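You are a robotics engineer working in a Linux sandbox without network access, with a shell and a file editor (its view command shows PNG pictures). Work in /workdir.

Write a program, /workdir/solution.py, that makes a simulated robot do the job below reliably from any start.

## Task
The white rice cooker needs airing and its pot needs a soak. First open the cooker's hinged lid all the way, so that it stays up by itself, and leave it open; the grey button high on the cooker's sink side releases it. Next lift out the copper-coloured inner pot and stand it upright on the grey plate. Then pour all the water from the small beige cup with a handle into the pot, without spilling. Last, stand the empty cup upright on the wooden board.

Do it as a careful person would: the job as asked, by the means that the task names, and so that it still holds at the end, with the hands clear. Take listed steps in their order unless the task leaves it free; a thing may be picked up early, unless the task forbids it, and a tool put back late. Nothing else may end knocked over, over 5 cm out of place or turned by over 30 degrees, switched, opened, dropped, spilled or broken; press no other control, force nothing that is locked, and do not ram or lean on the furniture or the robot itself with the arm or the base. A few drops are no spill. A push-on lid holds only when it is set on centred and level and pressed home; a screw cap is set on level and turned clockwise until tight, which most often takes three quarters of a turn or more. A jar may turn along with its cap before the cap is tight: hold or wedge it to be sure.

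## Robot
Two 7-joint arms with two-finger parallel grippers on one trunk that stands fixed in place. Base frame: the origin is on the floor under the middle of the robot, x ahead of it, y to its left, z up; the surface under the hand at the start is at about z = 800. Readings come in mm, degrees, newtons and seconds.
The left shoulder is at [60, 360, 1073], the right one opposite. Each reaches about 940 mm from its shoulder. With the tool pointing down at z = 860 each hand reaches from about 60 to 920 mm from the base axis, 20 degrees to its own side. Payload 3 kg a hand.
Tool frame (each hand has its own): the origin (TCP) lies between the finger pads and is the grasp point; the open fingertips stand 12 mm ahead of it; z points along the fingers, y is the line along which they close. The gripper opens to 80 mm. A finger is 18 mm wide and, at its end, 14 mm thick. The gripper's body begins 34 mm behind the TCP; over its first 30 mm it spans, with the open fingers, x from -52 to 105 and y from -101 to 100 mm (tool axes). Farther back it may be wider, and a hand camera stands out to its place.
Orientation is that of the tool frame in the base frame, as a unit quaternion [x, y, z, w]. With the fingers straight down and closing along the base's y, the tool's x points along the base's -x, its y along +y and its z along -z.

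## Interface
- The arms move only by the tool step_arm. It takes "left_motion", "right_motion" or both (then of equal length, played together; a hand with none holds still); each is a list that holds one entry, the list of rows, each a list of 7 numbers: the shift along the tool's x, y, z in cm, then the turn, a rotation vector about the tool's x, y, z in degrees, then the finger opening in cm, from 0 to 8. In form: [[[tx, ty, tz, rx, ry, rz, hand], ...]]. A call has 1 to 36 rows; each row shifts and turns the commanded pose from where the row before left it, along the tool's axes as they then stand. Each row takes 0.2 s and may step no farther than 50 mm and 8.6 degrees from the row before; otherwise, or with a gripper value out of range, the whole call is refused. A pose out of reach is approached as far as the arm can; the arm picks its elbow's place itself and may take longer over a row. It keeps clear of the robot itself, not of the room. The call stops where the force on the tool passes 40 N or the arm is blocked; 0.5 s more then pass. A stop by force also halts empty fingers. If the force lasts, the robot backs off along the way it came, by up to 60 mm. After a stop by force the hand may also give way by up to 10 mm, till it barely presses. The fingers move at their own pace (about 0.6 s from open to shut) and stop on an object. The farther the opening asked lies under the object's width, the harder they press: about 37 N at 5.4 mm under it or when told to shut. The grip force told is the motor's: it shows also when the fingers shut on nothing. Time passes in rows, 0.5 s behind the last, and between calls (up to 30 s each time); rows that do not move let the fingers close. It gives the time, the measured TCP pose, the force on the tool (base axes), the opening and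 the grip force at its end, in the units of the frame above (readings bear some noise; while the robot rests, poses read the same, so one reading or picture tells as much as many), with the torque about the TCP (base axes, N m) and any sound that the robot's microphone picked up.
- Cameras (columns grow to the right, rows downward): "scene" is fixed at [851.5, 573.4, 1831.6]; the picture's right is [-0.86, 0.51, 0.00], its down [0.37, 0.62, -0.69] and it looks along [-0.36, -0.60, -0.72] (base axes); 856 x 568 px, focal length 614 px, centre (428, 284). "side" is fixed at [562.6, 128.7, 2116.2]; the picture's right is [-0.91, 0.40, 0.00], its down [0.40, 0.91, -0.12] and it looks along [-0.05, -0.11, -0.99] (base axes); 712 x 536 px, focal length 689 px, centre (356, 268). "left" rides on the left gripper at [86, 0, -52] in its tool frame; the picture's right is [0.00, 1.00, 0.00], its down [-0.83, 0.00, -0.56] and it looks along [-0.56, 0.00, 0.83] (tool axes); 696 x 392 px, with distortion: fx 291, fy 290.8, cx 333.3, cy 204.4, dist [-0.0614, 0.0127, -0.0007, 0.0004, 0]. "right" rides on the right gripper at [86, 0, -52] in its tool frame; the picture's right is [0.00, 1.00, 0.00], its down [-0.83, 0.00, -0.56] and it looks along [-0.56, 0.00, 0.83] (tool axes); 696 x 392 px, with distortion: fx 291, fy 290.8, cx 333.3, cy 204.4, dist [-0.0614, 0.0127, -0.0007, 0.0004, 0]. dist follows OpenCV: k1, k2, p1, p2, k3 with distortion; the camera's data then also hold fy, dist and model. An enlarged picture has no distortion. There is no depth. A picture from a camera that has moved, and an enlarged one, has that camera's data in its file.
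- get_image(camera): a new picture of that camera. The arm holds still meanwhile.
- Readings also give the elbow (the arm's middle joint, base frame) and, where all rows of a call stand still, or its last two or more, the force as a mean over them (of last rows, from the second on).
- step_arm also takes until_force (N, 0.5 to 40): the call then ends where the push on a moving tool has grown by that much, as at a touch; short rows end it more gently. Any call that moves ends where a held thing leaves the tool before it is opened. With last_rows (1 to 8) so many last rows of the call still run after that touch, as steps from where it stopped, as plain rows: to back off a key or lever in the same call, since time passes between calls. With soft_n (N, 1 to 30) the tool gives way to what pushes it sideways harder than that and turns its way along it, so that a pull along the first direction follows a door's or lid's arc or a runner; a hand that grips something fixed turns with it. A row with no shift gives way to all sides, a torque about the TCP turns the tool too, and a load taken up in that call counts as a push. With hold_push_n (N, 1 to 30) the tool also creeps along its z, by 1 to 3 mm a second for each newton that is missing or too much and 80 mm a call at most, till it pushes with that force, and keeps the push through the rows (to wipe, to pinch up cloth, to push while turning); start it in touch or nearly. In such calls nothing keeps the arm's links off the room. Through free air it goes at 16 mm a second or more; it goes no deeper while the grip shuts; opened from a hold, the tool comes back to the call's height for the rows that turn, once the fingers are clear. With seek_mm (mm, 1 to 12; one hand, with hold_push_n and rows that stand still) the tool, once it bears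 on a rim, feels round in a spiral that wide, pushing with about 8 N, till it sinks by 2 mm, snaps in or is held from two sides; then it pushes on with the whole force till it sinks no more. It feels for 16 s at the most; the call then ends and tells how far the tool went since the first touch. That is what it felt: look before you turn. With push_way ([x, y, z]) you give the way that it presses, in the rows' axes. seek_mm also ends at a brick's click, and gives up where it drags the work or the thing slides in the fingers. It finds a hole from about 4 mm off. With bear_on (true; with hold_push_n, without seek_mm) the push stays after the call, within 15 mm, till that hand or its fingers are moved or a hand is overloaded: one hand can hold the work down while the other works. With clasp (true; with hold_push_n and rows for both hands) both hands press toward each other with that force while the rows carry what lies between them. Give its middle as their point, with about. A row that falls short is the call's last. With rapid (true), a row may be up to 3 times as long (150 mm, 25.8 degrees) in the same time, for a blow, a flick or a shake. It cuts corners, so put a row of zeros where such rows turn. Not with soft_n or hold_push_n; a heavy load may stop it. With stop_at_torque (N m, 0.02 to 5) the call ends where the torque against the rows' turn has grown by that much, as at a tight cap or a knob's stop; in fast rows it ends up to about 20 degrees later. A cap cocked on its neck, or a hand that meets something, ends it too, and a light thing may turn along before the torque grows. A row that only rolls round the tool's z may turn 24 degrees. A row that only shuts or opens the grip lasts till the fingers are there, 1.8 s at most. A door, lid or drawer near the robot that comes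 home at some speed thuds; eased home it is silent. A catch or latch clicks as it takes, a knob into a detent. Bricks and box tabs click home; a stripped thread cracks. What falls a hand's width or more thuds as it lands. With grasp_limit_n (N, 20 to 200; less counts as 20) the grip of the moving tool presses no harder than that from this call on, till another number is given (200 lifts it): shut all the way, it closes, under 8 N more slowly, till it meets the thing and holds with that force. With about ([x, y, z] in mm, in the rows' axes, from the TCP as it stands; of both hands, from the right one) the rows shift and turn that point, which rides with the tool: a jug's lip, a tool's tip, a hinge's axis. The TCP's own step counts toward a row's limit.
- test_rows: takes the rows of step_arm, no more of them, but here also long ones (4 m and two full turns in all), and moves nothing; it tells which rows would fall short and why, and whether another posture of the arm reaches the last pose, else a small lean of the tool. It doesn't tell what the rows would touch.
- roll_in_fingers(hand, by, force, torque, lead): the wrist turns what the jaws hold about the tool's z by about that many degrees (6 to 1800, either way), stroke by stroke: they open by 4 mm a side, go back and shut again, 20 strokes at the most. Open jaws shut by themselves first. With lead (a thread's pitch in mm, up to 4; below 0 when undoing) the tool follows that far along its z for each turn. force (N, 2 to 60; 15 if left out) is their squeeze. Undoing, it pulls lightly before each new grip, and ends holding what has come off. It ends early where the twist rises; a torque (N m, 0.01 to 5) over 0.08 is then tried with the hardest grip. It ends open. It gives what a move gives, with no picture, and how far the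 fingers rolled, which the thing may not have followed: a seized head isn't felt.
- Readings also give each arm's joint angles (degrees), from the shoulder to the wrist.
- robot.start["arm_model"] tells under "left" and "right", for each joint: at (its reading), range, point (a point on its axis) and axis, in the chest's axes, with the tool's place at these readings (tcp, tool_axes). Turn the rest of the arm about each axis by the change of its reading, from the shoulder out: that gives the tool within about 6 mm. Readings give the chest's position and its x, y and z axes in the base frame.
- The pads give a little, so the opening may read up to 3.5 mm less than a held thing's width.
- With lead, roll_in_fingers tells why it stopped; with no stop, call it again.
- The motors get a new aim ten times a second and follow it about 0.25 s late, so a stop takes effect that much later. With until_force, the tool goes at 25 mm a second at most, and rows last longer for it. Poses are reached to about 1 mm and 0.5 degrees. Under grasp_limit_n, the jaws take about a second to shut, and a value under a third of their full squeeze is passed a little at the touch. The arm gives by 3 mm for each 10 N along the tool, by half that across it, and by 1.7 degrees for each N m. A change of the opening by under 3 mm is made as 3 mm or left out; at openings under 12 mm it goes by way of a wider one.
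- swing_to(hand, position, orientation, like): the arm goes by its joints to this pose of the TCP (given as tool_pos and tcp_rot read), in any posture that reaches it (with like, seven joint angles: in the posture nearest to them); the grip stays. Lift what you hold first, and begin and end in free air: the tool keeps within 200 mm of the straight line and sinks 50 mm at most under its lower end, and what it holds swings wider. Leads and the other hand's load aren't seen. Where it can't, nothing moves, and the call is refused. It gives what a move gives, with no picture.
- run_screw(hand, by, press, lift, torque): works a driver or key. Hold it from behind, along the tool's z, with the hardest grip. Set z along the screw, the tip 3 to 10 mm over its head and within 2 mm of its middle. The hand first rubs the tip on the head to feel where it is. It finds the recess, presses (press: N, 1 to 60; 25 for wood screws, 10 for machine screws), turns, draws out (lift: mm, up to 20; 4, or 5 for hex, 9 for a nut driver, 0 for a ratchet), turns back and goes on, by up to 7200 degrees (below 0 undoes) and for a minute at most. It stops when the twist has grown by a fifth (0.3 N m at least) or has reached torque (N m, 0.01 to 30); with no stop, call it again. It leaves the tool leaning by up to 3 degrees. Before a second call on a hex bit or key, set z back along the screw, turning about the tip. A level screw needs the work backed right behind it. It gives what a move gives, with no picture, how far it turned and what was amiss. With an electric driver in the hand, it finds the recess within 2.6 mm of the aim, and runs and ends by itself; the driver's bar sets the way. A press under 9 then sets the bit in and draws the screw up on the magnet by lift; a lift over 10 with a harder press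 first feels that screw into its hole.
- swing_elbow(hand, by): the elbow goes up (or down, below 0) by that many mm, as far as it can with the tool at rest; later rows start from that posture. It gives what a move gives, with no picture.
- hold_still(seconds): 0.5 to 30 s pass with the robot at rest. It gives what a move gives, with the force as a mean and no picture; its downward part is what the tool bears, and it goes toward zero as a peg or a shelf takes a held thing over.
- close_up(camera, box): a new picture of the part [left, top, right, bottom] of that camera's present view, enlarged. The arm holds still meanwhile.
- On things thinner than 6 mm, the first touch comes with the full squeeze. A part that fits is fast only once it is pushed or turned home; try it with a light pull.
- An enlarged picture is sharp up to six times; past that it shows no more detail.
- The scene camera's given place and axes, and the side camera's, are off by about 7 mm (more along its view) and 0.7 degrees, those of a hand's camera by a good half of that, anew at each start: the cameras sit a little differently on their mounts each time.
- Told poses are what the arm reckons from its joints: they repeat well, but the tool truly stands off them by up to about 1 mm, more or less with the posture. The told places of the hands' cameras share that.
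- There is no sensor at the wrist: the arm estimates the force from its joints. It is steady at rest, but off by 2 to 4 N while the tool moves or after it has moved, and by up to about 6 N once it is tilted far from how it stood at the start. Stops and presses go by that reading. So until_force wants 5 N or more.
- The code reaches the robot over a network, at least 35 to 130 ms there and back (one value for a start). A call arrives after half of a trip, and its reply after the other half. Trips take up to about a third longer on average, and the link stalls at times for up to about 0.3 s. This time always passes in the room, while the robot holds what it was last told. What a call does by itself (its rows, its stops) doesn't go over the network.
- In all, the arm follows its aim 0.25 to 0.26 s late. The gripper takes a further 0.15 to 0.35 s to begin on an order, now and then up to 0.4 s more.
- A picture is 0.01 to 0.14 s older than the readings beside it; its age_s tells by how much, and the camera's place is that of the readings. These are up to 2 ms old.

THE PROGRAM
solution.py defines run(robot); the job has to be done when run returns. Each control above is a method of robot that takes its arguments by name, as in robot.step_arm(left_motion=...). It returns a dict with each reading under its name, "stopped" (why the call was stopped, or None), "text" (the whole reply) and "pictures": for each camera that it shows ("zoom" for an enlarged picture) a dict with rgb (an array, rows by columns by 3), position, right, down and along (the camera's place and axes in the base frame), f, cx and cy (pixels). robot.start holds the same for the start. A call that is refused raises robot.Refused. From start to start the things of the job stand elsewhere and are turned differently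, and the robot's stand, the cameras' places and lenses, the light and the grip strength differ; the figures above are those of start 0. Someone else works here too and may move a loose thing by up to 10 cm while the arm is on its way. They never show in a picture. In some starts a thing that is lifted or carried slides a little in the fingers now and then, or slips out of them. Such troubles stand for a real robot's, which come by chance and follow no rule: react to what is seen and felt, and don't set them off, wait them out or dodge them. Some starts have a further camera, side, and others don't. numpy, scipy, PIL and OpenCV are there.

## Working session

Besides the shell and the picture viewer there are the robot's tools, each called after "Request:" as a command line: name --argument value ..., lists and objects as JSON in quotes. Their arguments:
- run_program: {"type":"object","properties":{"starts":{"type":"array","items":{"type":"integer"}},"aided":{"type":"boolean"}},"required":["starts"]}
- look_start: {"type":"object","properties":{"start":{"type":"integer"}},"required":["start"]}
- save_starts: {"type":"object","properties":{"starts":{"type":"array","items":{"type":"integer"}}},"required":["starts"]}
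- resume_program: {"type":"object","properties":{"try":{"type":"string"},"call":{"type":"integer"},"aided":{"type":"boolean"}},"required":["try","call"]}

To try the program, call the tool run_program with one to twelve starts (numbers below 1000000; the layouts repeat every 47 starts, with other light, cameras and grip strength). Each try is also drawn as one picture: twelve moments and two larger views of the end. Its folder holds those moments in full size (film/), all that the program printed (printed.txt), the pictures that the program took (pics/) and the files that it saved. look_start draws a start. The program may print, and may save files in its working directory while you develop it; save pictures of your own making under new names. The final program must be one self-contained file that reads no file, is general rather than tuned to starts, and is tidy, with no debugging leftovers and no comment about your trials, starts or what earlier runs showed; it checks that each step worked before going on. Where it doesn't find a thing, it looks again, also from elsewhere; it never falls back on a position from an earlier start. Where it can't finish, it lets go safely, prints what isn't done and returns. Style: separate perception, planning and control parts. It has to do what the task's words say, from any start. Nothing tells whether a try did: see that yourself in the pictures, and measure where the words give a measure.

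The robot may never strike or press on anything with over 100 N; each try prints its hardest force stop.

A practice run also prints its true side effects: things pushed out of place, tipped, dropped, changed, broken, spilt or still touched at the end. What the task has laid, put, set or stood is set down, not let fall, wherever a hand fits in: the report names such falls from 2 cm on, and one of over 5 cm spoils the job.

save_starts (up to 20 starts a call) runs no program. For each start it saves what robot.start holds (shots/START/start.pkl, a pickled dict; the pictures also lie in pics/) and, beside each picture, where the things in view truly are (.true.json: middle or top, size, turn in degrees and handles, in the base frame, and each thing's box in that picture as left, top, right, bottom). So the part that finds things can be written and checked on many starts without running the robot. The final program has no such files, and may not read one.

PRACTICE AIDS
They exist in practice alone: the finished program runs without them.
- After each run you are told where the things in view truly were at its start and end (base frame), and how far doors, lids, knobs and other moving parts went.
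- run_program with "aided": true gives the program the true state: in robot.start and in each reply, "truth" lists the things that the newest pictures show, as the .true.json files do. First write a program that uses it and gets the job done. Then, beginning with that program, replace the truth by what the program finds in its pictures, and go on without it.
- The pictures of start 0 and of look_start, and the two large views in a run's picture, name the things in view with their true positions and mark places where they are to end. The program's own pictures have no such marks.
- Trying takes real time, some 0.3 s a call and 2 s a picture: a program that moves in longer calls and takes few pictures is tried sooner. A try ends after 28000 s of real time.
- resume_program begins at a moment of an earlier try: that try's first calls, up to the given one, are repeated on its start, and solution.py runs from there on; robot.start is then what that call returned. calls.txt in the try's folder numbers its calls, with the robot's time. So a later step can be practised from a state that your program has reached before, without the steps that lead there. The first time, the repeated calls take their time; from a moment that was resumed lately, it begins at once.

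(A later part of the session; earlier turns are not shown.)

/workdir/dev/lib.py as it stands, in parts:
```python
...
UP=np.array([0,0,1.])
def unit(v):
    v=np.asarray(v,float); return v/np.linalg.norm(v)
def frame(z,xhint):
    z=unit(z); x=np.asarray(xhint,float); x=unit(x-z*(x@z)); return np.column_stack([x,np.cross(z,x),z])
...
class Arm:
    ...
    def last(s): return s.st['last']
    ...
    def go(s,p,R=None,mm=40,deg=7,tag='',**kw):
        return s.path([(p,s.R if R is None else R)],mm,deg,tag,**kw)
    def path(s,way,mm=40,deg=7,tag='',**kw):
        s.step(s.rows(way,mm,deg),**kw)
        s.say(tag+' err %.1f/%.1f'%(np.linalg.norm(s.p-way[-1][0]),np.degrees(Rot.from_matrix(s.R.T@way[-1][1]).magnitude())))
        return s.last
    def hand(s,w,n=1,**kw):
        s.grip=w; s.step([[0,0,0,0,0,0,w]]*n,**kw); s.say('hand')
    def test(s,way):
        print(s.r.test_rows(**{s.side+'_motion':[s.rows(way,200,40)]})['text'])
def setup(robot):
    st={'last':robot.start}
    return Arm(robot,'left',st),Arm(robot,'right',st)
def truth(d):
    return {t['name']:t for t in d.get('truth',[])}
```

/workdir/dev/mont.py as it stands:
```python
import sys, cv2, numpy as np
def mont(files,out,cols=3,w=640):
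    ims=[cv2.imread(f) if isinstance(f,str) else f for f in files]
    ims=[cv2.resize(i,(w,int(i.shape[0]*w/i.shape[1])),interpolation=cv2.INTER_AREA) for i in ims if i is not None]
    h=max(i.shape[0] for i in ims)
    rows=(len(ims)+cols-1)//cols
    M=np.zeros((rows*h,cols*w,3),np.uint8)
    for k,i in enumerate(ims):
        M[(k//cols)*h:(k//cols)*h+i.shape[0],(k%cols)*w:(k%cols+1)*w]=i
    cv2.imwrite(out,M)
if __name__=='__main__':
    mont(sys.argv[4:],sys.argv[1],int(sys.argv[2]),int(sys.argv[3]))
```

Request:
resume_program --try "002_start1" --call 8 --aided true

```text
start 1: the program ran to its end; ended at 22 s after 14 calls; force stops 0; side effects: none; picture: runs/003_start1/film.png
truly, at the start (base frame, mm): rice cooker lid middle [767.0, 110.0, 1016.0], turned to 1.5 degrees (shut 0.0, open 86.0); side plate middle [337.0, 160.0, 810.0], turned 6.0 degrees; cup middle [362.0, -34.0, 834.0], turned -7.0 degrees; wooden board middle [485.0, -324.0, 806.0], turned -12.0 degrees
truly, at the end (base frame, mm): rice cooker lid middle [789.0, -29.0, 1121.0], turned to 86.0 degrees (shut 0.0, open 86.0); inner pot middle [767.0, 111.0, 926.0], turned -91.0 degrees; side plate middle [337.0, 160.0, 810.0], turned 6.0 degrees; cup middle [362.0, -34.0, 834.0], turned -7.0 degrees; wooden board middle [485.0, -324.0, 806.0], turned -12.0 degrees; lid release button middle [745.0, 249.0, 963.0], slid to -0.0 (shut 0.0, open 5.0); cook lever middle [743.0, 264.0, 885.0], slid to -0.0 (shut 0.0, open 14.0); steel pot lid middle [871.0, 382.0, 811.0], turned -90.0 degrees; tap knob middle [966.0, 532.0, 998.0], turned to 0.0 degrees (shut 0.0, open 180.0); rice cooker middle [767.0, 112.0, 894.0], turned -81.0 degrees; deep bowl middle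 [871.0, 381.0, 740.0], turned -90.0 degrees; jar lid middle [848.0, 516.0, 753.0], turned -90.0 degrees; food box lid middle [902.0, 499.0, 743.0], turned -34.0 degrees; teaspoon middle [762.0, 508.0, 693.0], turned 32.0 degrees; soap pump middle [1080.0, 446.0, 1051.0], slid to -0.0 (shut 0.0, open 16.0); food box middle [902.0, 499.0, 716.0], turned -34.0 degrees
truly, parts that move: rice cooker lid turns from 0 (shut) to 86 (open) degrees: 1.5 at the start, 1.5 to 86 on the way, 86 at the end; lid release button slides from 0 (shut) to 5 (open) mm: -0 at the start, -0 to 3.9 on the way, -0 at the end; cook lever slides from 0 (shut) to 14 (open) mm: -0 at the start, -0 to -0 on the way, -0 at the end; tap knob turns from 0 (shut) to 180 (open) degrees: 0 at the start, 0 to 0 on the way, 0 at the end; soap pump slides from 0 (shut) to 16 (open) mm: -0 at the start, -0 to -0 on the way, -0 at the end; right soap box clip turns from 0 (shut) to 90 (open) degrees: 60 at the start, 60 to 60 on the way, 60 at the end
None
{'name': 'rice cooker lid', 'centre': [789.0, -29.0, 1121.0], 'handles': [[787.0, -16.0, 1258.0]], 'moves': 'turns', 'axis': [0.99, 0.16, 0.0], 'pivot': [787.0, -16.0, 991.0], 'now': 86.0, 'shut_open': [0.0, 86.0]}
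{'name': 'inner pot', 'centre': [767.0, 111.0, 926.0], 'size': [201.0, 198.0, 120.0], 'yaw': -91.0, 'tilt': 0, 'foot_top_z': [866.0, 986.0]}
{'name': 'side plate', 'centre': [337.0, 160.0, 810.0], 'size': [200.0, 197.0, 20.0], 'yaw': 6.0, 'tilt': 0, 'foot_top_z': [800.0, 820.0]}
{'name': 'cup', 'centre': [362.0, -34.0, 834.0], 'size': [100.0, 70.0, 68.0], 'yaw': -7.0, 'tilt': 0, 'foot_top_z': [800.0, 868.0]}
{'name': 'wooden board', 'centre': [485.0, -324.0, 806.0], 'size': [270.0, 115.0, 12.0], 'yaw': -12.0, 'tilt': 0, 'foot_top_z': [800.0, 812.0]}
{'name': 'lid release button', 'centre': [745.0, 249.0, 963.0], 'handles': [[744.0, 258.0, 959.0]], 'moves': 'slides', 'axis': [0.16, -0.99, 0.0], 'now': -0.0, 'shut_open': [0.0, 5.0]}
{'name': 'cook lever', 'centre': [743.0, 264.0, 885.0], 'handles': [[743.0, 265.0, 889.0]], 'moves': 'slides', 'axis': [0.0, 0.0, -1.0], 'now': -0.0, 'shut_open': [0.0, 14.0]}
{'name': 'steel pot lid', 'centre': [871.0, 382.0, 811.0], 'size': [154.0, 154.0, 44.0], 'yaw': -90.0, 'tilt': 0, 'foot_top_z': [789.0, 833.0]}
{'name': 'tap knob', 'centre': [966.0, 532.0, 998.0], 'handles': [[966.0, 532.0, 1002.0]], 'moves': 'turns', 'axis': [0.0, 0.0, 1.0], 'pivot': [966.0, 532.0, 984.0], 'now': 0.0, 'shut_open': [0.0, 180.0]}
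{'name': 'rice cooker', 'centre': [767.0, 112.0, 894.0], 'size': [285.0, 238.0, 189.0], 'yaw': -81.0, 'tilt': 0, 'foot_top_z': [800.0, 989.0]}
{'name': 'deep bowl', 'centre': [871.0, 381.0, 740.0], 'size': [142.0, 138.0, 99.0], 'yaw': -90.0, 'tilt': 0, 'foot_top_z': [690.0, 789.0]}
{'name': 'jar lid', 'centre': [848.0, 516.0, 753.0], 'size': [80.0, 78.0, 11.0], 'yaw': -90.0, 'tilt': 0, 'foot_top_z': [747.0, 758.0]}
{'name': 'food box lid', 'centre': [902.0, 499.0, 743.0], 'size': [170.0, 107.0, 9.0], 'yaw': -34.0, 'tilt': 0, 'foot_top_z': [738.0, 747.0]}
{'name': 'teaspoon', 'centre': [762.0, 508.0, 693.0], 'size': [122.0, 27.0, 6.0], 'yaw': 32.0, 'tilt': 0, 'foot_top_z': [690.0, 696.0]}
{'name': 'soap pump', 'centre': [1080.0, 446.0, 1051.0], 'handles': [[1078.0, 453.0, 1059.0]], 'moves': 'slides', 'axis': [0.0, 0.0, -1.0], 'now': -0.0, 'shut_open': [0.0, 16.0]}
{'name': 'food box', 'centre': [902.0, 499.0, 716.0], 'size': [158.0, 96.0, 52.0], 'yaw': -34.0, 'tilt': 0, 'foot_top_z': [690.0, 742.0]}
```

```bash
cd /workdir; grep -v "^{'name" runs/003_start1/printed.txt | cut -c1-230; ls runs/003_start1/pics; python3 dev/mont.py out/m1.png 2 800 $(ls runs/003_start1/pics/*.png | tail -4)
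```

```text
 err 0.6/0.2 left t 11.2 p [735.2 309.9 965.7] z [0.15, -0.97, -0.17] F [ 1.1 -1.5  1.7] M [0.29, -0.14, -0.3] w 0.0 g 27.8 q [6.5, 41.6, -24.5, 94.8, 92.2, 96.5, 45.8] el [328.0, 364.0, 1260.0] stop None None
 err 0.4/0.2 left t 12.2 p [740.6 275.4 964.8] z [0.16, -0.97, -0.17] F [-0.3 -0.6  0. ] M [0.08, -0.17, -0.19] w 0.0 g 27.8 q [10.0, 41.4, -24.6, 95.4, 94.5, 94.1, 46.2] el [327.0, 347.9, 1259.9] stop None None
hand left t 13.4 p [740.4 274.5 965.3] z [0.16, -0.97, -0.17] F [ 0.1 -1.2  0.3] M [0.07, -0.19, -0.22] w 0.0 g 28.6 q [10.1, 41.3, -24.6, 95.4, 94.5, 94.1, 46.2] el [327.1, 348.0, 1260.8] stop None None
10.0 err 0.6/0.4 left t 14.3 p [742.  271.  965.2] z [0.16, -0.97, -0.17] F [-0.1 -1.7  0.1] M [0.11, -0.09, -0.15] w 0.0 g 28.2 q [10.3, 41.4, -24.4, 95.3, 94.7, 93.6, 45.9] el [326.9, 345.9, 1261.0] stop None None
     1.5 -0.0 [767.0, 112.0, 894.0]
8.5 err 0.8/0.2 left t 15.1 p [741.8 269.9 965. ] z [0.15, -0.97, -0.17] F [1.  1.5 0.2] M [0.02, -0.19, -0.08] w 0.0 g 27.7 q [10.2, 41.5, -24.3, 95.1, 94.5, 93.8, 46.4] el [327.3, 345.9, 1259.9] stop None None
     1.5 0.8 [767.0, 112.0, 894.0]
7.0 err 1.4/0.2 left t 15.9 p [742. 269. 965.] z [0.15, -0.97, -0.17] F [0.5 2.1 0. ] M [-0.02, -0.21, -0.14] w 0.0 g 27.8 q [10.3, 41.5, -24.2, 95.1, 94.5, 93.7, 46.4] el [327.3, 345.9, 1259.9] stop None None
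     1.5 1.7 [767.0, 112.0, 894.0]
5.5 err 1.0/0.4 left t 16.8 p [742.2 267.1 965. ] z [0.15, -0.97, -0.18] F [-1.1  3.5 -0.2] M [-0.04, -0.2, -0.27] w 0.0 g 28.3 q [10.6, 41.3, -24.3, 95.2, 94.4, 93.1, 46.6] el [327.0, 343.9, 1261.0] stop None None
     65.7 3.9 [767.0, 112.0, 894.0]
time: 16.8
left_tool_pos: [742.2, 267.1, 965.0]
left_tcp_rot: [0.585, -0.498, 0.486, 0.417]
left_wrist_force: [-1.1, 3.5, -0.2]
left_moment: [-0.04, -0.2, -0.27]
left_gripper_width: 0.0
left_grip_force: 28.3
left_joint angles: [10.6, 41.3, -24.3, 95.2, 94.4, 93.1, 46.6]
left_elbow: [327.0, 343.9, 1261.0]
right_tool_pos: [384.2, -142.7, 1414.2]
right_tcp_rot: [0.0, 1.0, -0.001, -0.001]
right_wrist_force: [-2.0, -1.7, -0.7]
right_moment: [0.2, -0.15, 0.04]
right_gripper_width: 79.9
right_grip_force: 0.1
right_joint angles: [20.6, -18.7, 9.2, 85.9, 3.1, 112.6, 30.6]
right_elbow: [32.9, -355.9, 1397.9]
left joints allow a turn about the tool's z of: [250.0, -70.0]
chest position: [-0.2, 0.4, 1073.1]
chest axes: [[1.0, 0.0, 0.0001], [0.0, 1.0, -0.0002], [-0.0001, 0.0002, 1.0]]
heard: click
 err 4.5/0.5 left t 17.8 p [733.2 315.5 964.7] z [0.15, -0.97, -0.17] F [ 0.9 -2.6 -0.4] M [0.01, -0.26, -0.17] w 0.0 g 28.1 q [6.4, 41.8, -25.1, 94.8, 91.9, 97.2, 45.1] el [328.1, 364.9, 1259.1] stop None None
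 err 1.4/0.4 left t 21.9 p [ 723.6  388.5 1022.7] z [0.15, -0.93, -0.34] F [ 0.5 -1.7 -0.3] M [0.1, -0.18, -0.31] w 0.0 g 27.9 q [6.3, 36.2, -32.5, 92.9, 82.4, 98.3, 51.1] el [306.0, 378.2, 1286.8] stop None None
012_left.json
012_left.png
022_left.json
022_left.png
025_left.json
025_left.png
026_scene.json
026_scene.png
```

View /workdir/out/m1.png

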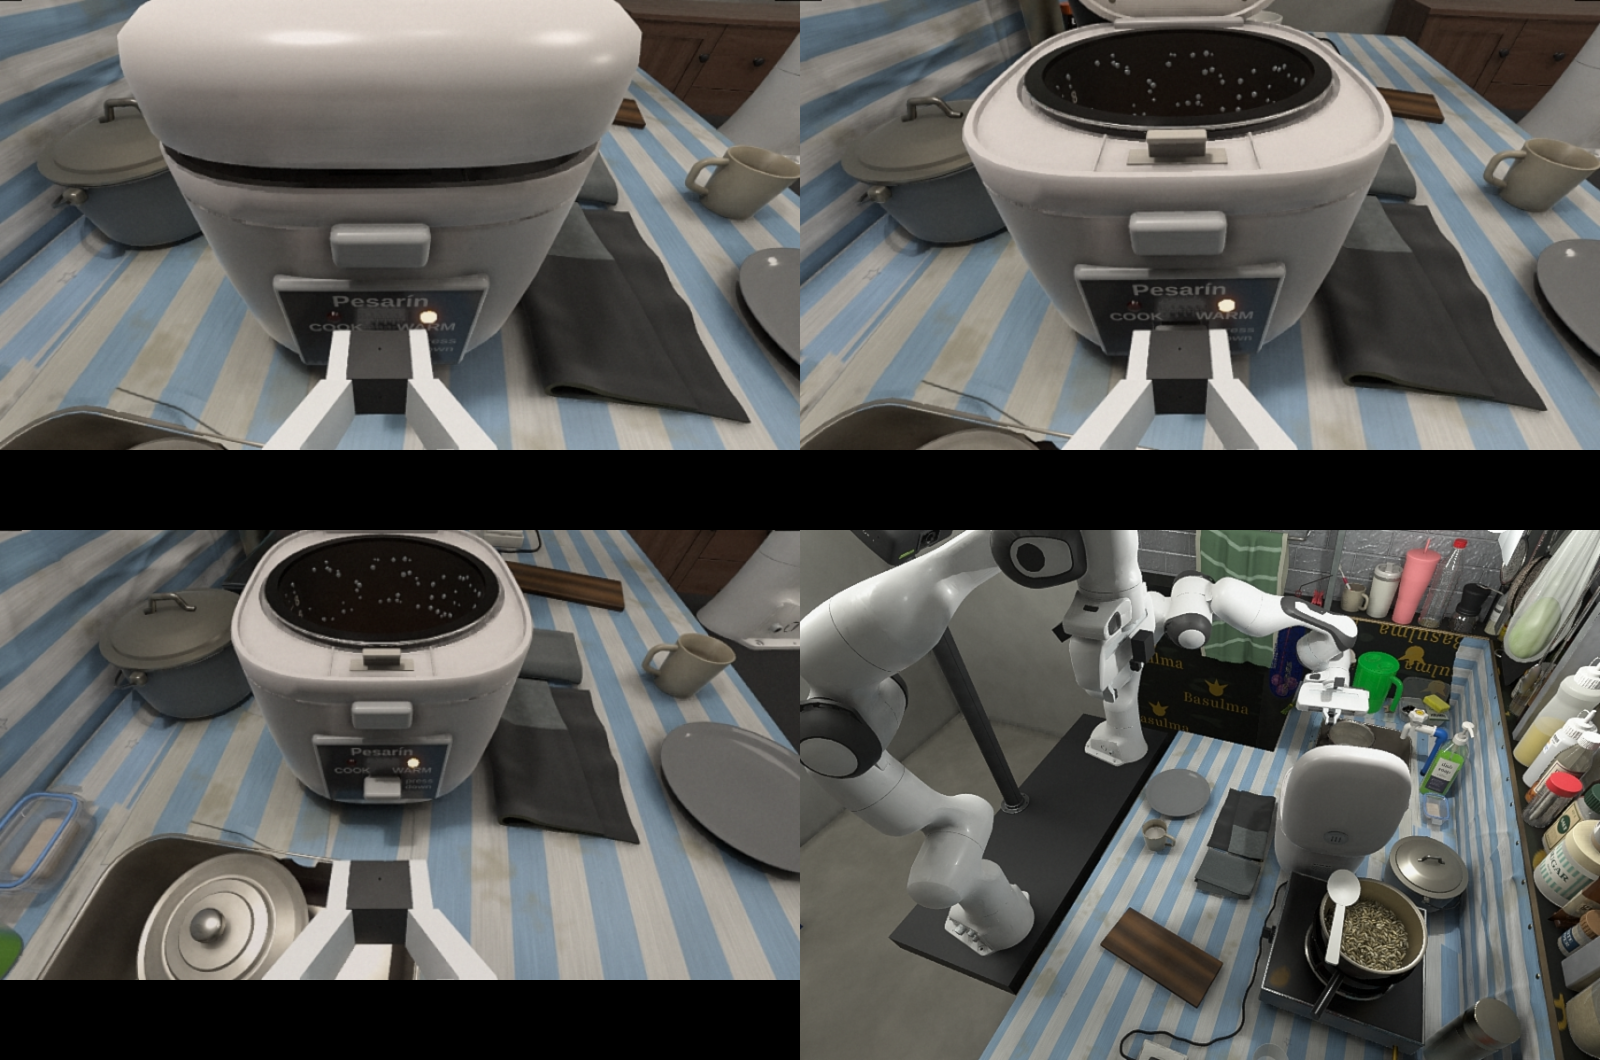

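```bash
cd /workdir; cat runs/003_start1/calls.txt | tail -3; cat > dev/e1.py <<'E'
def look(L,cam,target,up=UP):
    # place the camera at cam looking at target; camera side of the hand toward up
    al=unit(np.array(target,float)-cam); upv=unit(up-al*(up@al))
    A=np.column_stack([al,upv,np.cross(al,upv)])
    a=np.array([-.5627,0,.8267]); b=np.array([.8267,0,.5627]); B=np.column_stack([a,b,np.cross(a,b)])
    R=A@B.T
    return np.array(cam)-R@np.array([86,0,-52.]),R
def run(robot):
    L,Rr=setup(robot)
    c=np.array([767,111,986.]); a=np.radians(9); n=np.array([-np.sin(a),np.cos(a),0]); u=np.array([np.cos(a),np.sin(a),0])
    L.grip=8
    L.go(*look(L,c+n*300+UP*35,c))
    robot.get_image(camera='left')
    robot.close_up(camera='left',box=[200,140,470,270])
    robot.close_up(camera='left',box=[380,170,480,230])
    L.go(*look(L,c+n*260+UP*160,c))
    L.go(*look(L,c+n*140+UP*230,c))
    robot.get_image(camera='left')
    robot.close_up(camera='left',box=[160,60,510,380])
    robot.close_up(camera='left',box=[400,140,520,260])
E
cat dev/lib.py dev/e1.py > solution.py
```

```text
20 21.9 s step_arm
21 22.0 s get_image
22 22.1 s get_image
```

Request:
resume_program --try "003_start1" --call 22 --aided true

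```text
start 1: the program ran to its end; ended at 28 s after 9 calls; force stops 0; side effects: none; picture: runs/004_start1/film.png
truly, at the start (base frame, mm): rice cooker lid middle [767.0, 110.0, 1016.0], turned to 1.5 degrees (shut 0.0, open 86.0); side plate middle [337.0, 160.0, 810.0], turned 6.0 degrees; cup middle [362.0, -34.0, 834.0], turned -7.0 degrees; wooden board middle [485.0, -324.0, 806.0], turned -12.0 degrees
truly, at the end (base frame, mm): rice cooker lid middle [789.0, -29.0, 1121.0], turned to 86.0 degrees (shut 0.0, open 86.0); inner pot middle [767.0, 111.0, 926.0], turned -91.0 degrees; side plate middle [337.0, 160.0, 810.0], turned 6.0 degrees; cup middle [362.0, -34.0, 834.0], turned -7.0 degrees; wooden board middle [485.0, -324.0, 806.0], turned -12.0 degrees; lid release button middle [745.0, 249.0, 963.0], slid to -0.0 (shut 0.0, open 5.0); cook lever middle [743.0, 264.0, 885.0], slid to -0.0 (shut 0.0, open 14.0); rice cooker middle [767.0, 112.0, 894.0], turned -81.0 degrees; steel pot lid middle [871.0, 382.0, 811.0], turned -90.0 degrees; plush cloth middle [568.0, 122.0, 806.0], its own corners [[479.0, 241.0, 803.0], [483.0, 7.0, 804.0], [545.0, 4.0, 808.0], [518.0, 239.0, 809.0]], 58% lying open; tap knob middle [966.0, 532.0, 998.0], turned to 0.0 degrees (shut 0.0, open 180.0); soap pump middle [1080.0, 446.0, 1051.0], slid to -0.0 (shut 0.0, open 16.0); cast pot lid middle [1036.0, 69.0, 914.0], turned -78.0 degrees; deep bowl middle [871.0, 381.0, 740.0], turned -90.0 degrees; cast pot middle [1036.0, 69.0, 847.0], turned -90.0 degrees; right soap box clip middle [1080.0, 285.0, 832.0], turned to 60.0 degrees (shut 0.0, open 90.0)
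truly, parts that move: rice cooker lid turns from 0 (shut) to 86 (open) degrees: 1.5 at the start, 1.5 to 86 on the way, 86 at the end; lid release button slides from 0 (shut) to 5 (open) mm: -0 at the start, -0 to 3.9 on the way, -0 at the end; cook lever slides from 0 (shut) to 14 (open) mm: -0 at the start, -0 to -0 on the way, -0 at the end; tap knob turns from 0 (shut) to 180 (open) degrees: 0 at the start, 0 to 0 on the way, 0 at the end; soap pump slides from 0 (shut) to 16 (open) mm: -0 at the start, -0 to -0 on the way, -0 at the end; right soap box clip turns from 0 (shut) to 90 (open) degrees: 60 at the start, 60 to 60 on the way, 60 at the end
 err 0.9/0.2 left t 24.2 p [733.7 322.3 969.7] z [0.14, -0.88, 0.46] F [ 0.6 -1.4  0.8] M [-0.01, -0.56, -0.2] w 79.9 g 0.0 q [-7.1, 55.7, -11.3, 88.0, 111.0, 121.5, 43.4] el [362.0, 414.0, 1184.0] stop None None
 err 1.7/0.2 left t 26.2 p [ 735.5  312.  1060.9] z [0.15, -0.99, 0.05] F [ 1.4 -1.6 -0.8] M [-0.04, -0.25, -0.34] w 79.9 g 0.2 q [3.0, 36.2, -22.2, 95.4, 98.1, 104.7, 51.1] el [309.9, 378.0, 1283.0] stop None None
 err 0.4/0.3 left t 27.8 p [ 747.  238. 1116.] z [0.14, -0.9, -0.42] F [ 0.6 -0.9  0.2] M [0.06, -0.18, -0.17] w 79.9 g 0.2 q [17.8, 25.4, -26.8, 93.0, 78.8, 82.2, 65.7] el [264.1, 334.0, 1326.8] stop None None
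```

```bash
cd /workdir; ls runs/004_start1/pics; python3 dev/mont.py out/m1.png 2 900 $(ls runs/004_start1/pics/*.png | tail -6)
```

```text
028_scene.json
028_scene.png
030_left.json
030_left.png
031_zoom.json
031_zoom.png
032_zoom.json
032_zoom.png
036_left.json
036_left.png
037_zoom.json
037_zoom.png
038_zoom.json
038_zoom.png
```

View /workdir/out/m1.png

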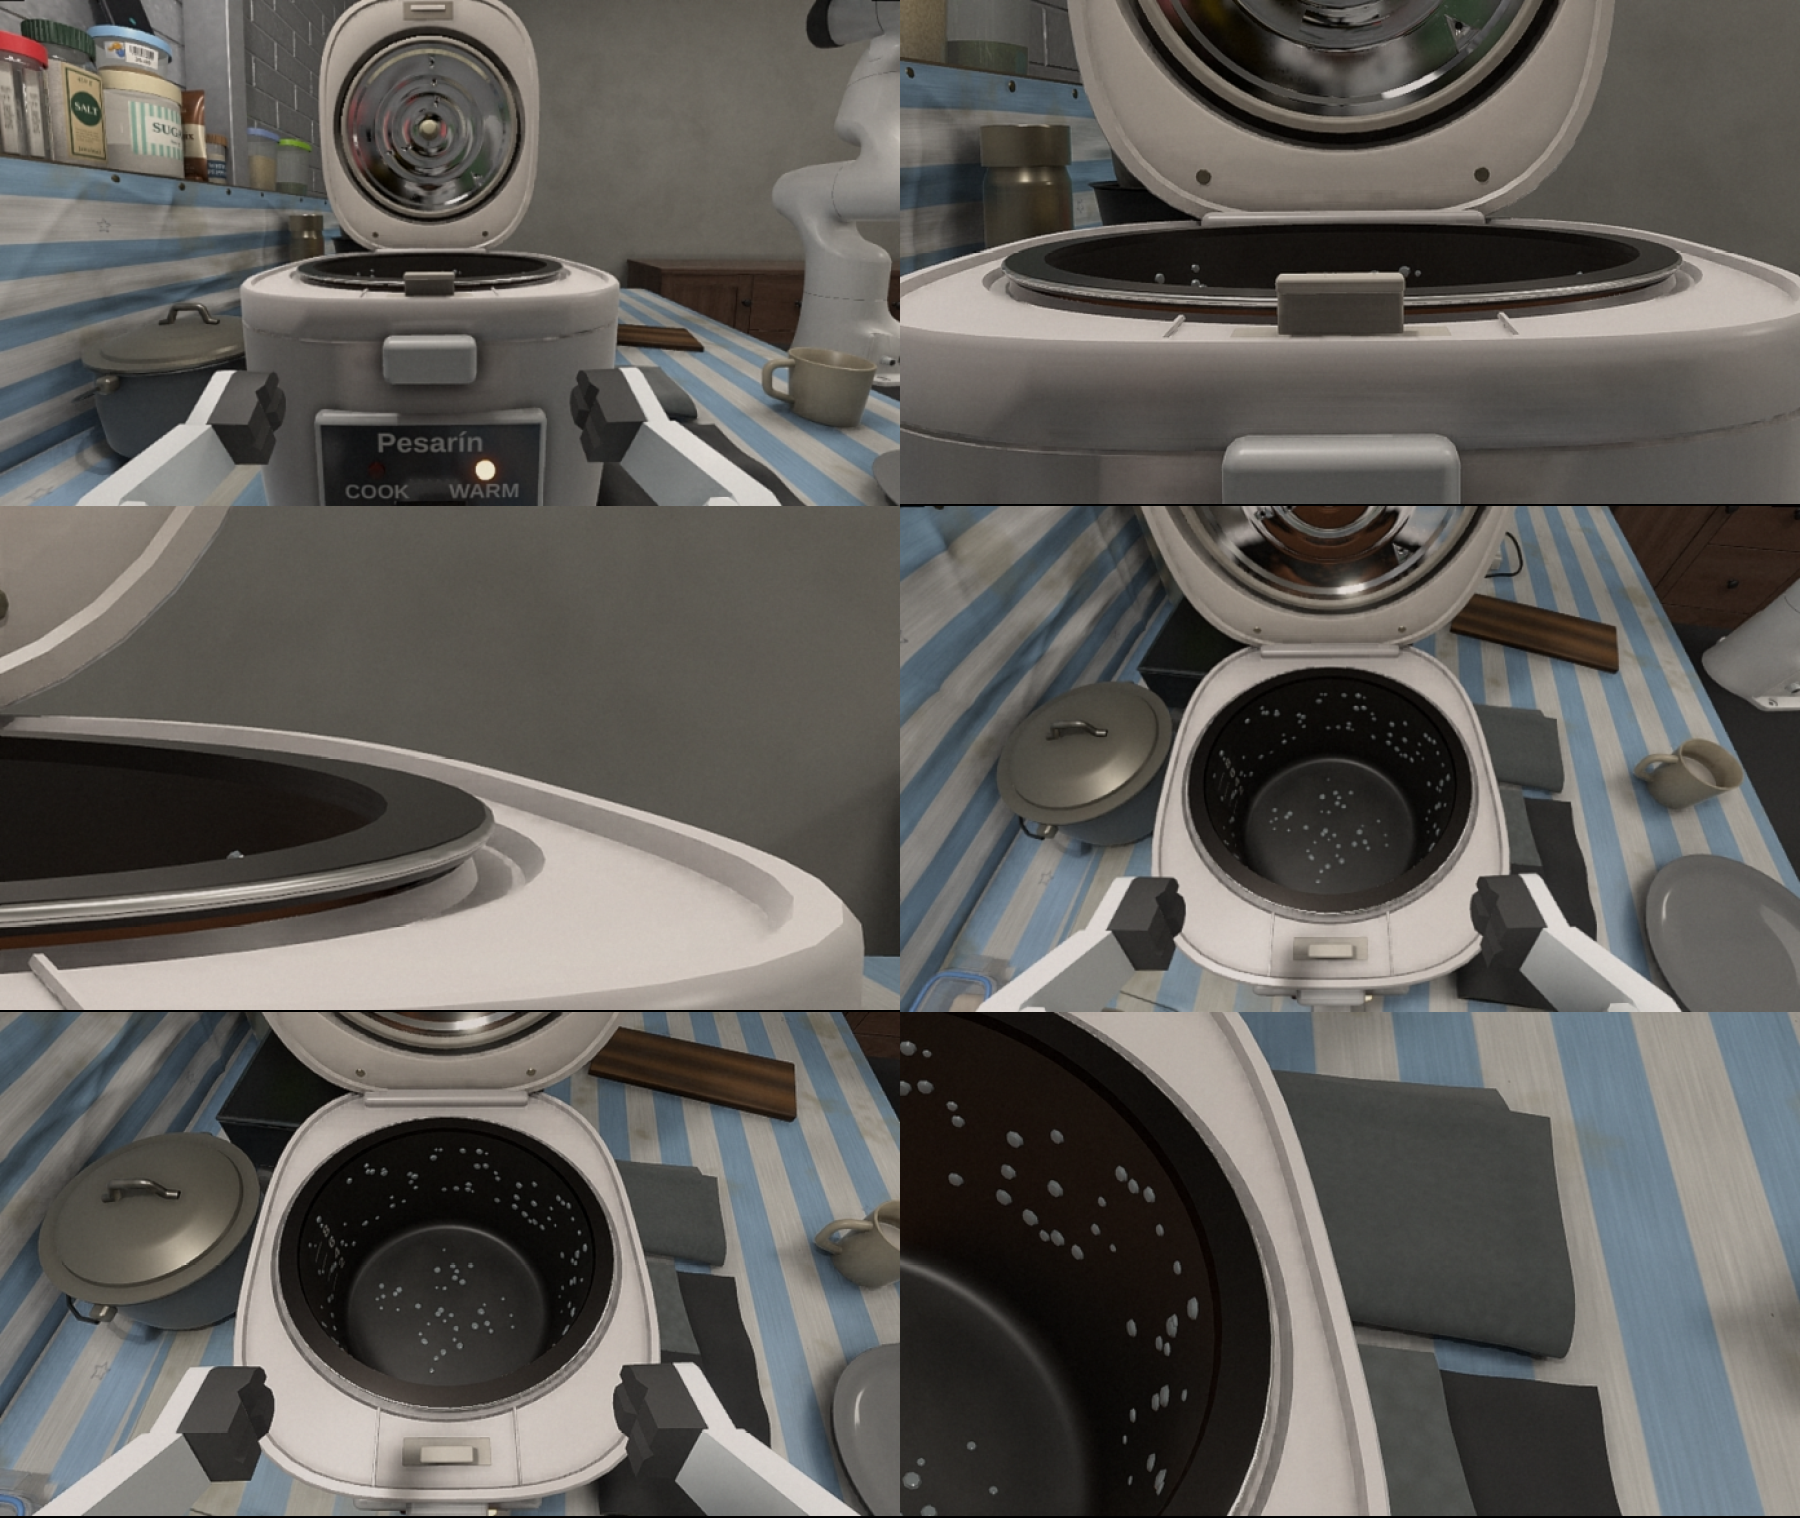

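```bash
cd /workdir; cat >> dev/lib.py <<'E'
def look(L,cam,target,up=UP):
    al=unit(np.array(target,float)-cam); upv=unit(up-al*(up@al))
    A=np.column_stack([al,upv,np.cross(al,upv)])
    a=np.array([-.5627,0,.8267]); b=np.array([.8267,0,.5627]); B=np.column_stack([a,b,np.cross(a,b)])
    R=A@B.T
    return np.array(cam)-R@np.array([86,0,-52.]),R
def hd(deg): return np.array([np.cos(np.radians(deg)),np.sin(np.radians(deg)),0])
def show(robot,d,*names):
    T=truth(d)
    for k in names:
        if k in T: print('     ',k,{a:b for a,b in T[k].items() if a in('centre','tilt','yaw','now','foot_top_z')})
E
cat > dev/e1.py <<'E'
def run(robot):
    L,Rr=setup(robot)
    c=np.array([767,111,986.]); d=hd(140)
    # tool y along d; camera side toward the robot
    R=frame(-UP,hd(140+90))
    R2=frame(-UP,hd(140-90))
    L.grip=3.2
    g=c+d*94
    L.test([(g+UP*100,R)]); L.test([(g+UP*100,R2)])
    L.go(g+UP*100,R2)
    robot.get_image(camera='left')
    L.go(g+UP*22,R2)
    L.hand(3.2,3)
    robot.get_image(camera='left')
    L.go(g-UP*5,R2,mm=1.5,until_force=6)
    robot.get_image(camera='left')
    robot.close_up(camera='left',box=[230,230,440,380])
    robot.hold_still(seconds=0.5)
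E
cat dev/lib.py dev/e1.py > solution.py; tail -2 runs/004_start1/calls.txt
```

```text
30 28.1 s close_up
31 28.3 s close_up
```

Request:
resume_program --try "004_start1" --call 31 --aided true

```text
start 1: the program ran to its end; ended at 55 s after 13 calls; force stops 0; side effects: none; picture: runs/005_start1/film.png
truly, at the start (base frame, mm): rice cooker lid middle [767.0, 110.0, 1016.0], turned to 1.5 degrees (shut 0.0, open 86.0); side plate middle [337.0, 160.0, 810.0], turned 6.0 degrees; cup middle [362.0, -34.0, 834.0], turned -7.0 degrees; wooden board middle [485.0, -324.0, 806.0], turned -12.0 degrees
truly, at the end (base frame, mm): rice cooker lid middle [789.0, -29.0, 1121.0], turned to 86.0 degrees (shut 0.0, open 86.0); inner pot middle [767.0, 111.0, 926.0], turned -91.0 degrees; side plate middle [337.0, 160.0, 810.0], turned 6.0 degrees; cup middle [362.0, -34.0, 834.0], turned -7.0 degrees; wooden board middle [485.0, -324.0, 806.0], turned -12.0 degrees; lid release button middle [745.0, 249.0, 963.0], slid to -0.0 (shut 0.0, open 5.0); cook lever middle [743.0, 264.0, 885.0], slid to -0.0 (shut 0.0, open 14.0); rice cooker middle [767.0, 112.0, 894.0], turned -81.0 degrees; plush cloth middle [568.0, 122.0, 806.0], its own corners [[479.0, 241.0, 803.0], [483.0, 7.0, 804.0], [545.0, 4.0, 808.0], [518.0, 239.0, 809.0]], 58% lying open; steel pot lid middle [871.0, 382.0, 811.0], turned -90.0 degrees; cast pot lid middle [1036.0, 69.0, 914.0], turned -78.0 degrees; hand towel middle [569.0, -67.0, 811.0], its own corners [[490.0, -113.0, 803.0], [500.0, -118.0, 808.0], [504.0, -135.0, 809.0], [491.0, -111.0, 821.0]], 29% lying open; deep bowl middle [871.0, 381.0, 740.0], turned -90.0 degrees; tap knob middle [966.0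, 532.0, 998.0], turned to 0.0 degrees (shut 0.0, open 180.0); cast pot middle [1036.0, 69.0, 847.0], turned -90.0 degrees; rice paddle middle [826.0, -232.0, 1054.0], turned 90.0 degrees
truly, parts that move: rice cooker lid turns from 0 (shut) to 86 (open) degrees: 1.5 at the start, 1.5 to 86 on the way, 86 at the end; lid release button slides from 0 (shut) to 5 (open) mm: -0 at the start, -0 to -0 on the way, -0 at the end; cook lever slides from 0 (shut) to 14 (open) mm: -0 at the start, -0 to -0 on the way, -0 at the end; tap knob turns from 0 (shut) to 180 (open) degrees: 0 at the start, 0 to 0 on the way, 0 at the end; soap pump slides from 0 (shut) to 16 (open) mm: -0 at the start, -0 to -0 on the way, -0 at the end; right soap box clip turns from 0 (shut) to 90 (open) degrees: 60 at the start, 60 to 60 on the way, 60 at the end
every row is in reach
left hand would fall short: row 2, 3, 4 (row 2: joint 7 at its end (1 is at the shoulder); short by 9.0 mm and 13.0 degrees; another posture of the arm reaches the last pose)
 err 53.7/84.8 left t 31.4 p [ 726.1  211.4 1103.9] z [0.44, -0.57, -0.7] F [ 2.1  1.3 -1.2] M [-0.12, 0.0, -0.26] w 32.4 g 0.1 q [63.2, 19.5, -61.1, 109.3, 73.4, 48.7, 118.5] el [189.0, 264.9, 1357.9] stop None None
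 err 106.8/83.1 left t 32.5 p [ 725.9  210.9 1102.3] z [0.44, -0.55, -0.71] F [-0.4 -0.3 -0.1] M [0.01, -0.21, -0.07] w 32.4 g 0.2 q [72.5, 28.7, -74.8, 109.0, 81.3, 56.0, 118.6] el [186.9, 221.0, 1340.0] stop None None
hand left t 33.7 p [ 725.9  211.3 1102.2] z [0.44, -0.55, -0.71] F [-0.1 -0.1 -0.2] M [-0.05, -0.25, -0.08] w 32.4 g 0.1 q [72.5, 28.7, -74.8, 109.0, 81.2, 56.0, 118.6] el [186.9, 221.0, 1340.0] stop None None
 err 108.0/78.6 left t 53.3 p [ 714.   202.6 1082.6] z [0.53, -0.49, -0.69] F [-0.2 -1.2 -3. ] M [-0.09, -0.31, -0.12] w 32.4 g 0.0 q [81.3, 33.2, -80.4, 114.6, 89.8, 49.8, 118.9] el [167.9, 190.0, 1330.1] stop None None
```

```bash
cd /workdir; sed -i 's/R2=frame(-UP,hd(140-90))/R2=R/; s/L.test(\[(g+UP\*100,R)\]); //' dev/e1.py; python3 - <<'E'
s=open('/workdir/dev/lib.py').read()
s=s.replace("""way[-1][1]).magnitude())))
""","""way[-1][1]).magnitude())))
        if not s.last['stopped'] and np.linalg.norm(s.p-way[-1][0])>15 and not kw: raise RuntimeError('short')
""")
open('/workdir/dev/lib.py','w').write(s)
E
cat dev/lib.py dev/e1.py > solution.py
```

```text
(no output)
```

Request:
resume_program --try "004_start1" --call 31 --aided true

```text
start 1: the program ran to its end; ended at 39 s after 10 calls; force stops 0; side effects: cooker is still touched; picture: runs/006_start1/film.png
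truly, at the start (base frame, mm): rice cooker lid middle [767.0, 110.0, 1016.0], turned to 1.5 degrees (shut 0.0, open 86.0); side plate middle [337.0, 160.0, 810.0], turned 6.0 degrees; cup middle [362.0, -34.0, 834.0], turned -7.0 degrees; wooden board middle [485.0, -324.0, 806.0], turned -12.0 degrees
truly, at the end (base frame, mm): rice cooker lid middle [789.0, -29.0, 1121.0], turned to 86.0 degrees (shut 0.0, open 86.0); inner pot middle [767.0, 111.0, 926.0], turned -91.0 degrees; side plate middle [337.0, 160.0, 810.0], turned 6.0 degrees; cup middle [362.0, -34.0, 834.0], turned -7.0 degrees; wooden board middle [485.0, -324.0, 806.0], turned -12.0 degrees; lid release button middle [745.0, 249.0, 963.0], slid to -0.0 (shut 0.0, open 5.0); rice cooker middle [767.0, 112.0, 894.0], turned -81.0 degrees; plush cloth middle [568.0, 122.0, 806.0], its own corners [[479.0, 241.0, 803.0], [483.0, 7.0, 804.0], [545.0, 4.0, 808.0], [518.0, 239.0, 809.0]], 58% lying open; hand towel middle [569.0, -67.0, 811.0], its own corners [[490.0, -113.0, 803.0], [500.0, -118.0, 808.0], [504.0, -135.0, 809.0], [491.0, -111.0, 821.0]], 29% lying open; steel pot lid middle [871.0, 382.0, 811.0], turned -90.0 degrees; cast pot lid middle [1036.0, 69.0, 914.0], turned -78.0 degrees; deep bowl middle [871.0, 381.0, 740.0], turned -90.0 degrees; cast pot middle [1036.0, 69.0, 847.0], turned -90.0 degrees; stove knob middle [711.0, -212.0, 850.0], turned to 0.0 degrees (shut 0.0, open 160.0); rice paddle middle [826.0, -232.0, 1054.0], turned 90.0 degrees; right soap box clip middle [1080.0, 285.0, 832.0], turned to 60.0 degrees (shut 0.0, open 90.0)
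truly, parts that move: rice cooker lid turns from 0 (shut) to 86 (open) degrees: 1.5 at the start, 1.5 to 86 on the way, 86 at the end; lid release button slides from 0 (shut) to 5 (open) mm: -0 at the start, -0 to -0 on the way, -0 at the end; cook lever slides from 0 (shut) to 14 (open) mm: -0 at the start, -0 to -0 on the way, -0 at the end; tap knob turns from 0 (shut) to 180 (open) degrees: 0 at the start, 0 to 0 on the way, 0 at the end; soap pump slides from 0 (shut) to 16 (open) mm: -0 at the start, -0 to -0 on the way, -0 at the end; right soap box clip turns from 0 (shut) to 90 (open) degrees: 60 at the start, 60 to 60 on the way, 60 at the end; stove knob turns from 0 (shut) to 160 (open) degrees: 0 at the start, 0 to 0 on the way, 0 at the end
every row is in reach
 err 0.9/0.2 left t 31.6 p [ 695.3  171.6 1086.8] z [-0.0, -0.0, -1.0] F [1.9 1.  0.8] M [-0.05, 0.23, 0.12] w 32.4 g 0.0 q [45.9, 23.5, -35.7, 89.1, 14.2, 72.0, 58.0] el [225.0, 259.0, 1336.0] stop None None
 err 0.7/0.3 left t 32.7 p [ 694.4  171.3 1007.7] z [-0.0, -0.0, -1.0] F [ 1.  -0.4  0. ] M [0.02, -0.04, 0.18] w 32.4 g 0.0 q [45.0, 26.8, -33.5, 96.0, 16.5, 62.2, 56.6] el [236.0, 247.9, 1323.9] stop None None
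hand left t 34.0 p [ 694.7  170.8 1007.4] z [-0.0, -0.0, -1.0] F [ 1.1 -0.1 -0.3] M [0.02, 0.1, 0.14] w 32.4 g 0.2 q [45.0, 26.8, -33.5, 96.0, 16.5, 62.2, 56.6] el [236.0, 247.9, 1323.9] stop None None
 err 12.4/0.3 left t 37.5 p [694.8 171.1 993.4] z [0.01, 0.0, -1.0] F [ 0.8  0.  -0.6] M [0.06, 0.09, 0.14] w 32.4 g 0.7 q [44.9, 27.5, -33.1, 97.2, 16.7, 60.1, 56.4] el [238.9, 246.1, 1320.9] stop stopped in row 13 (left hand): the force on the tool changed by as much as was asked; the commanded pose now lies on the row's line, as far along as the tool got None
```

```bash
cd /workdir; python3 dev/mont.py out/m1.png 2 800 $(ls runs/006_start1/pics/*.png | tail -4); tail -3 runs/006_start1/calls.txt
```

```text
39 37.6 s get_image
40 37.7 s close_up
41 38.9 s hold_still
```

View /workdir/out/m1.png

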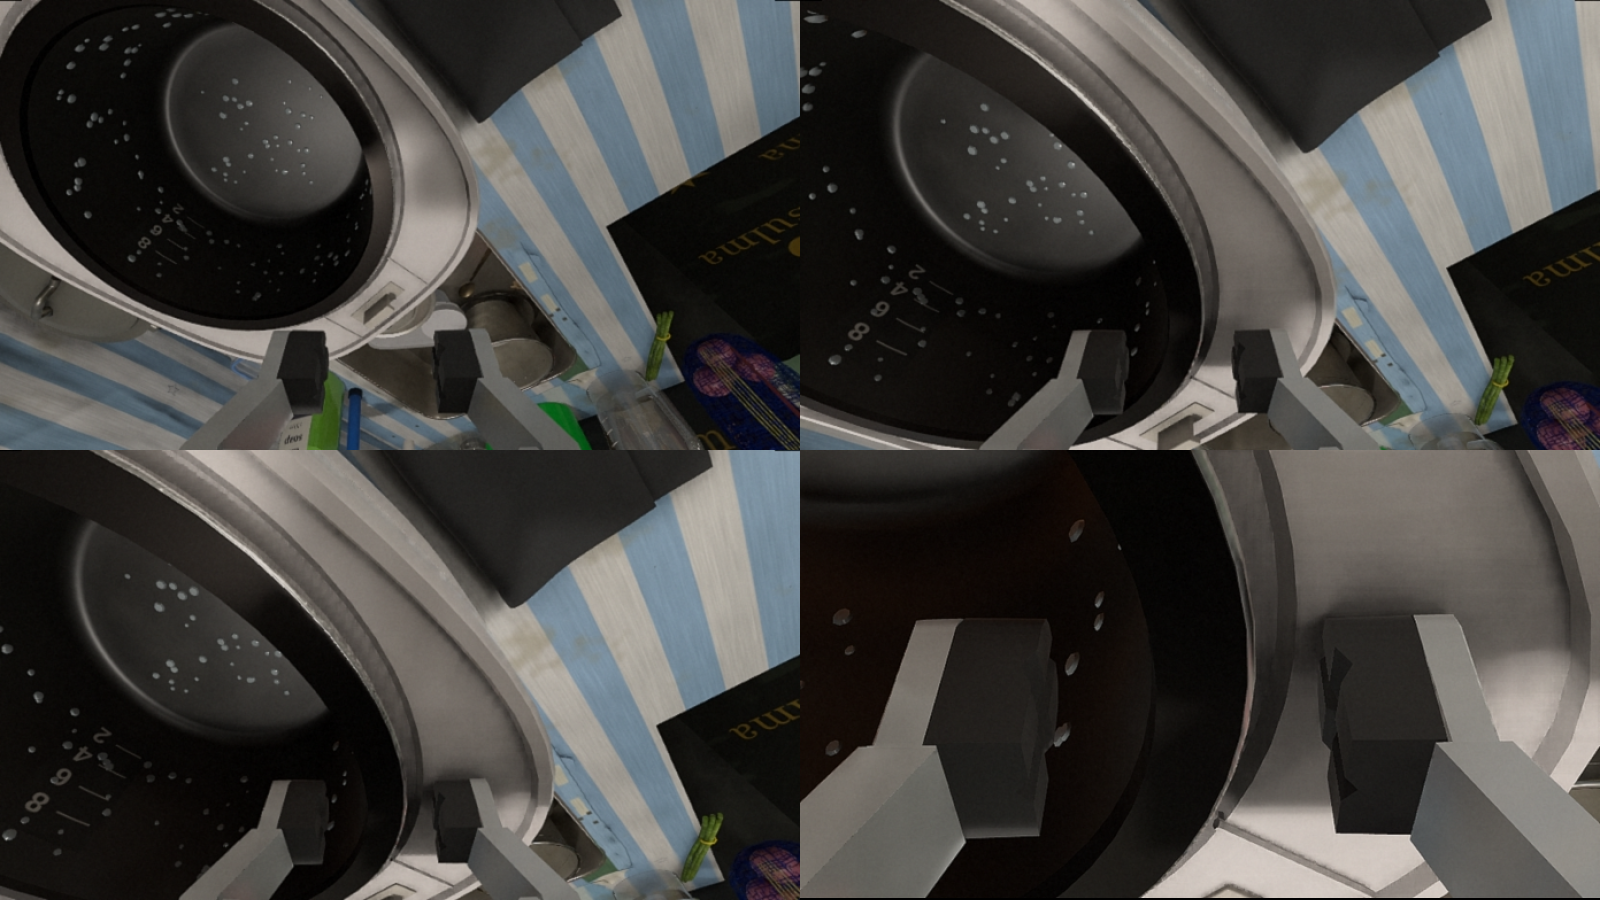

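```bash
cd /workdir; cat > dev/e1.py <<'E'
def run(robot):
    L,Rr=setup(robot)
    L.grip=3.2
    L.hand(0,1)
    L.hand(0,3)
    show(robot,robot.close_up(camera='left',box=[230,230,440,380]),'inner pot')
    p=L.p
    for dz in (5,10,20,40,70,100,140,160):
        L.go(p+UP*dz,mm=5,tag=str(dz)); show(robot,L.last,'inner pot','rice cooker')
    robot.get_image(camera='left')
    robot.close_up(camera='left',box=[230,230,440,380])
    robot.get_image(camera='scene')
    for k in range(3):
        show(robot,robot.hold_still(seconds=3),'inner pot')
E
cat dev/lib.py dev/e1.py > solution.py
```

```text
(no output)
```

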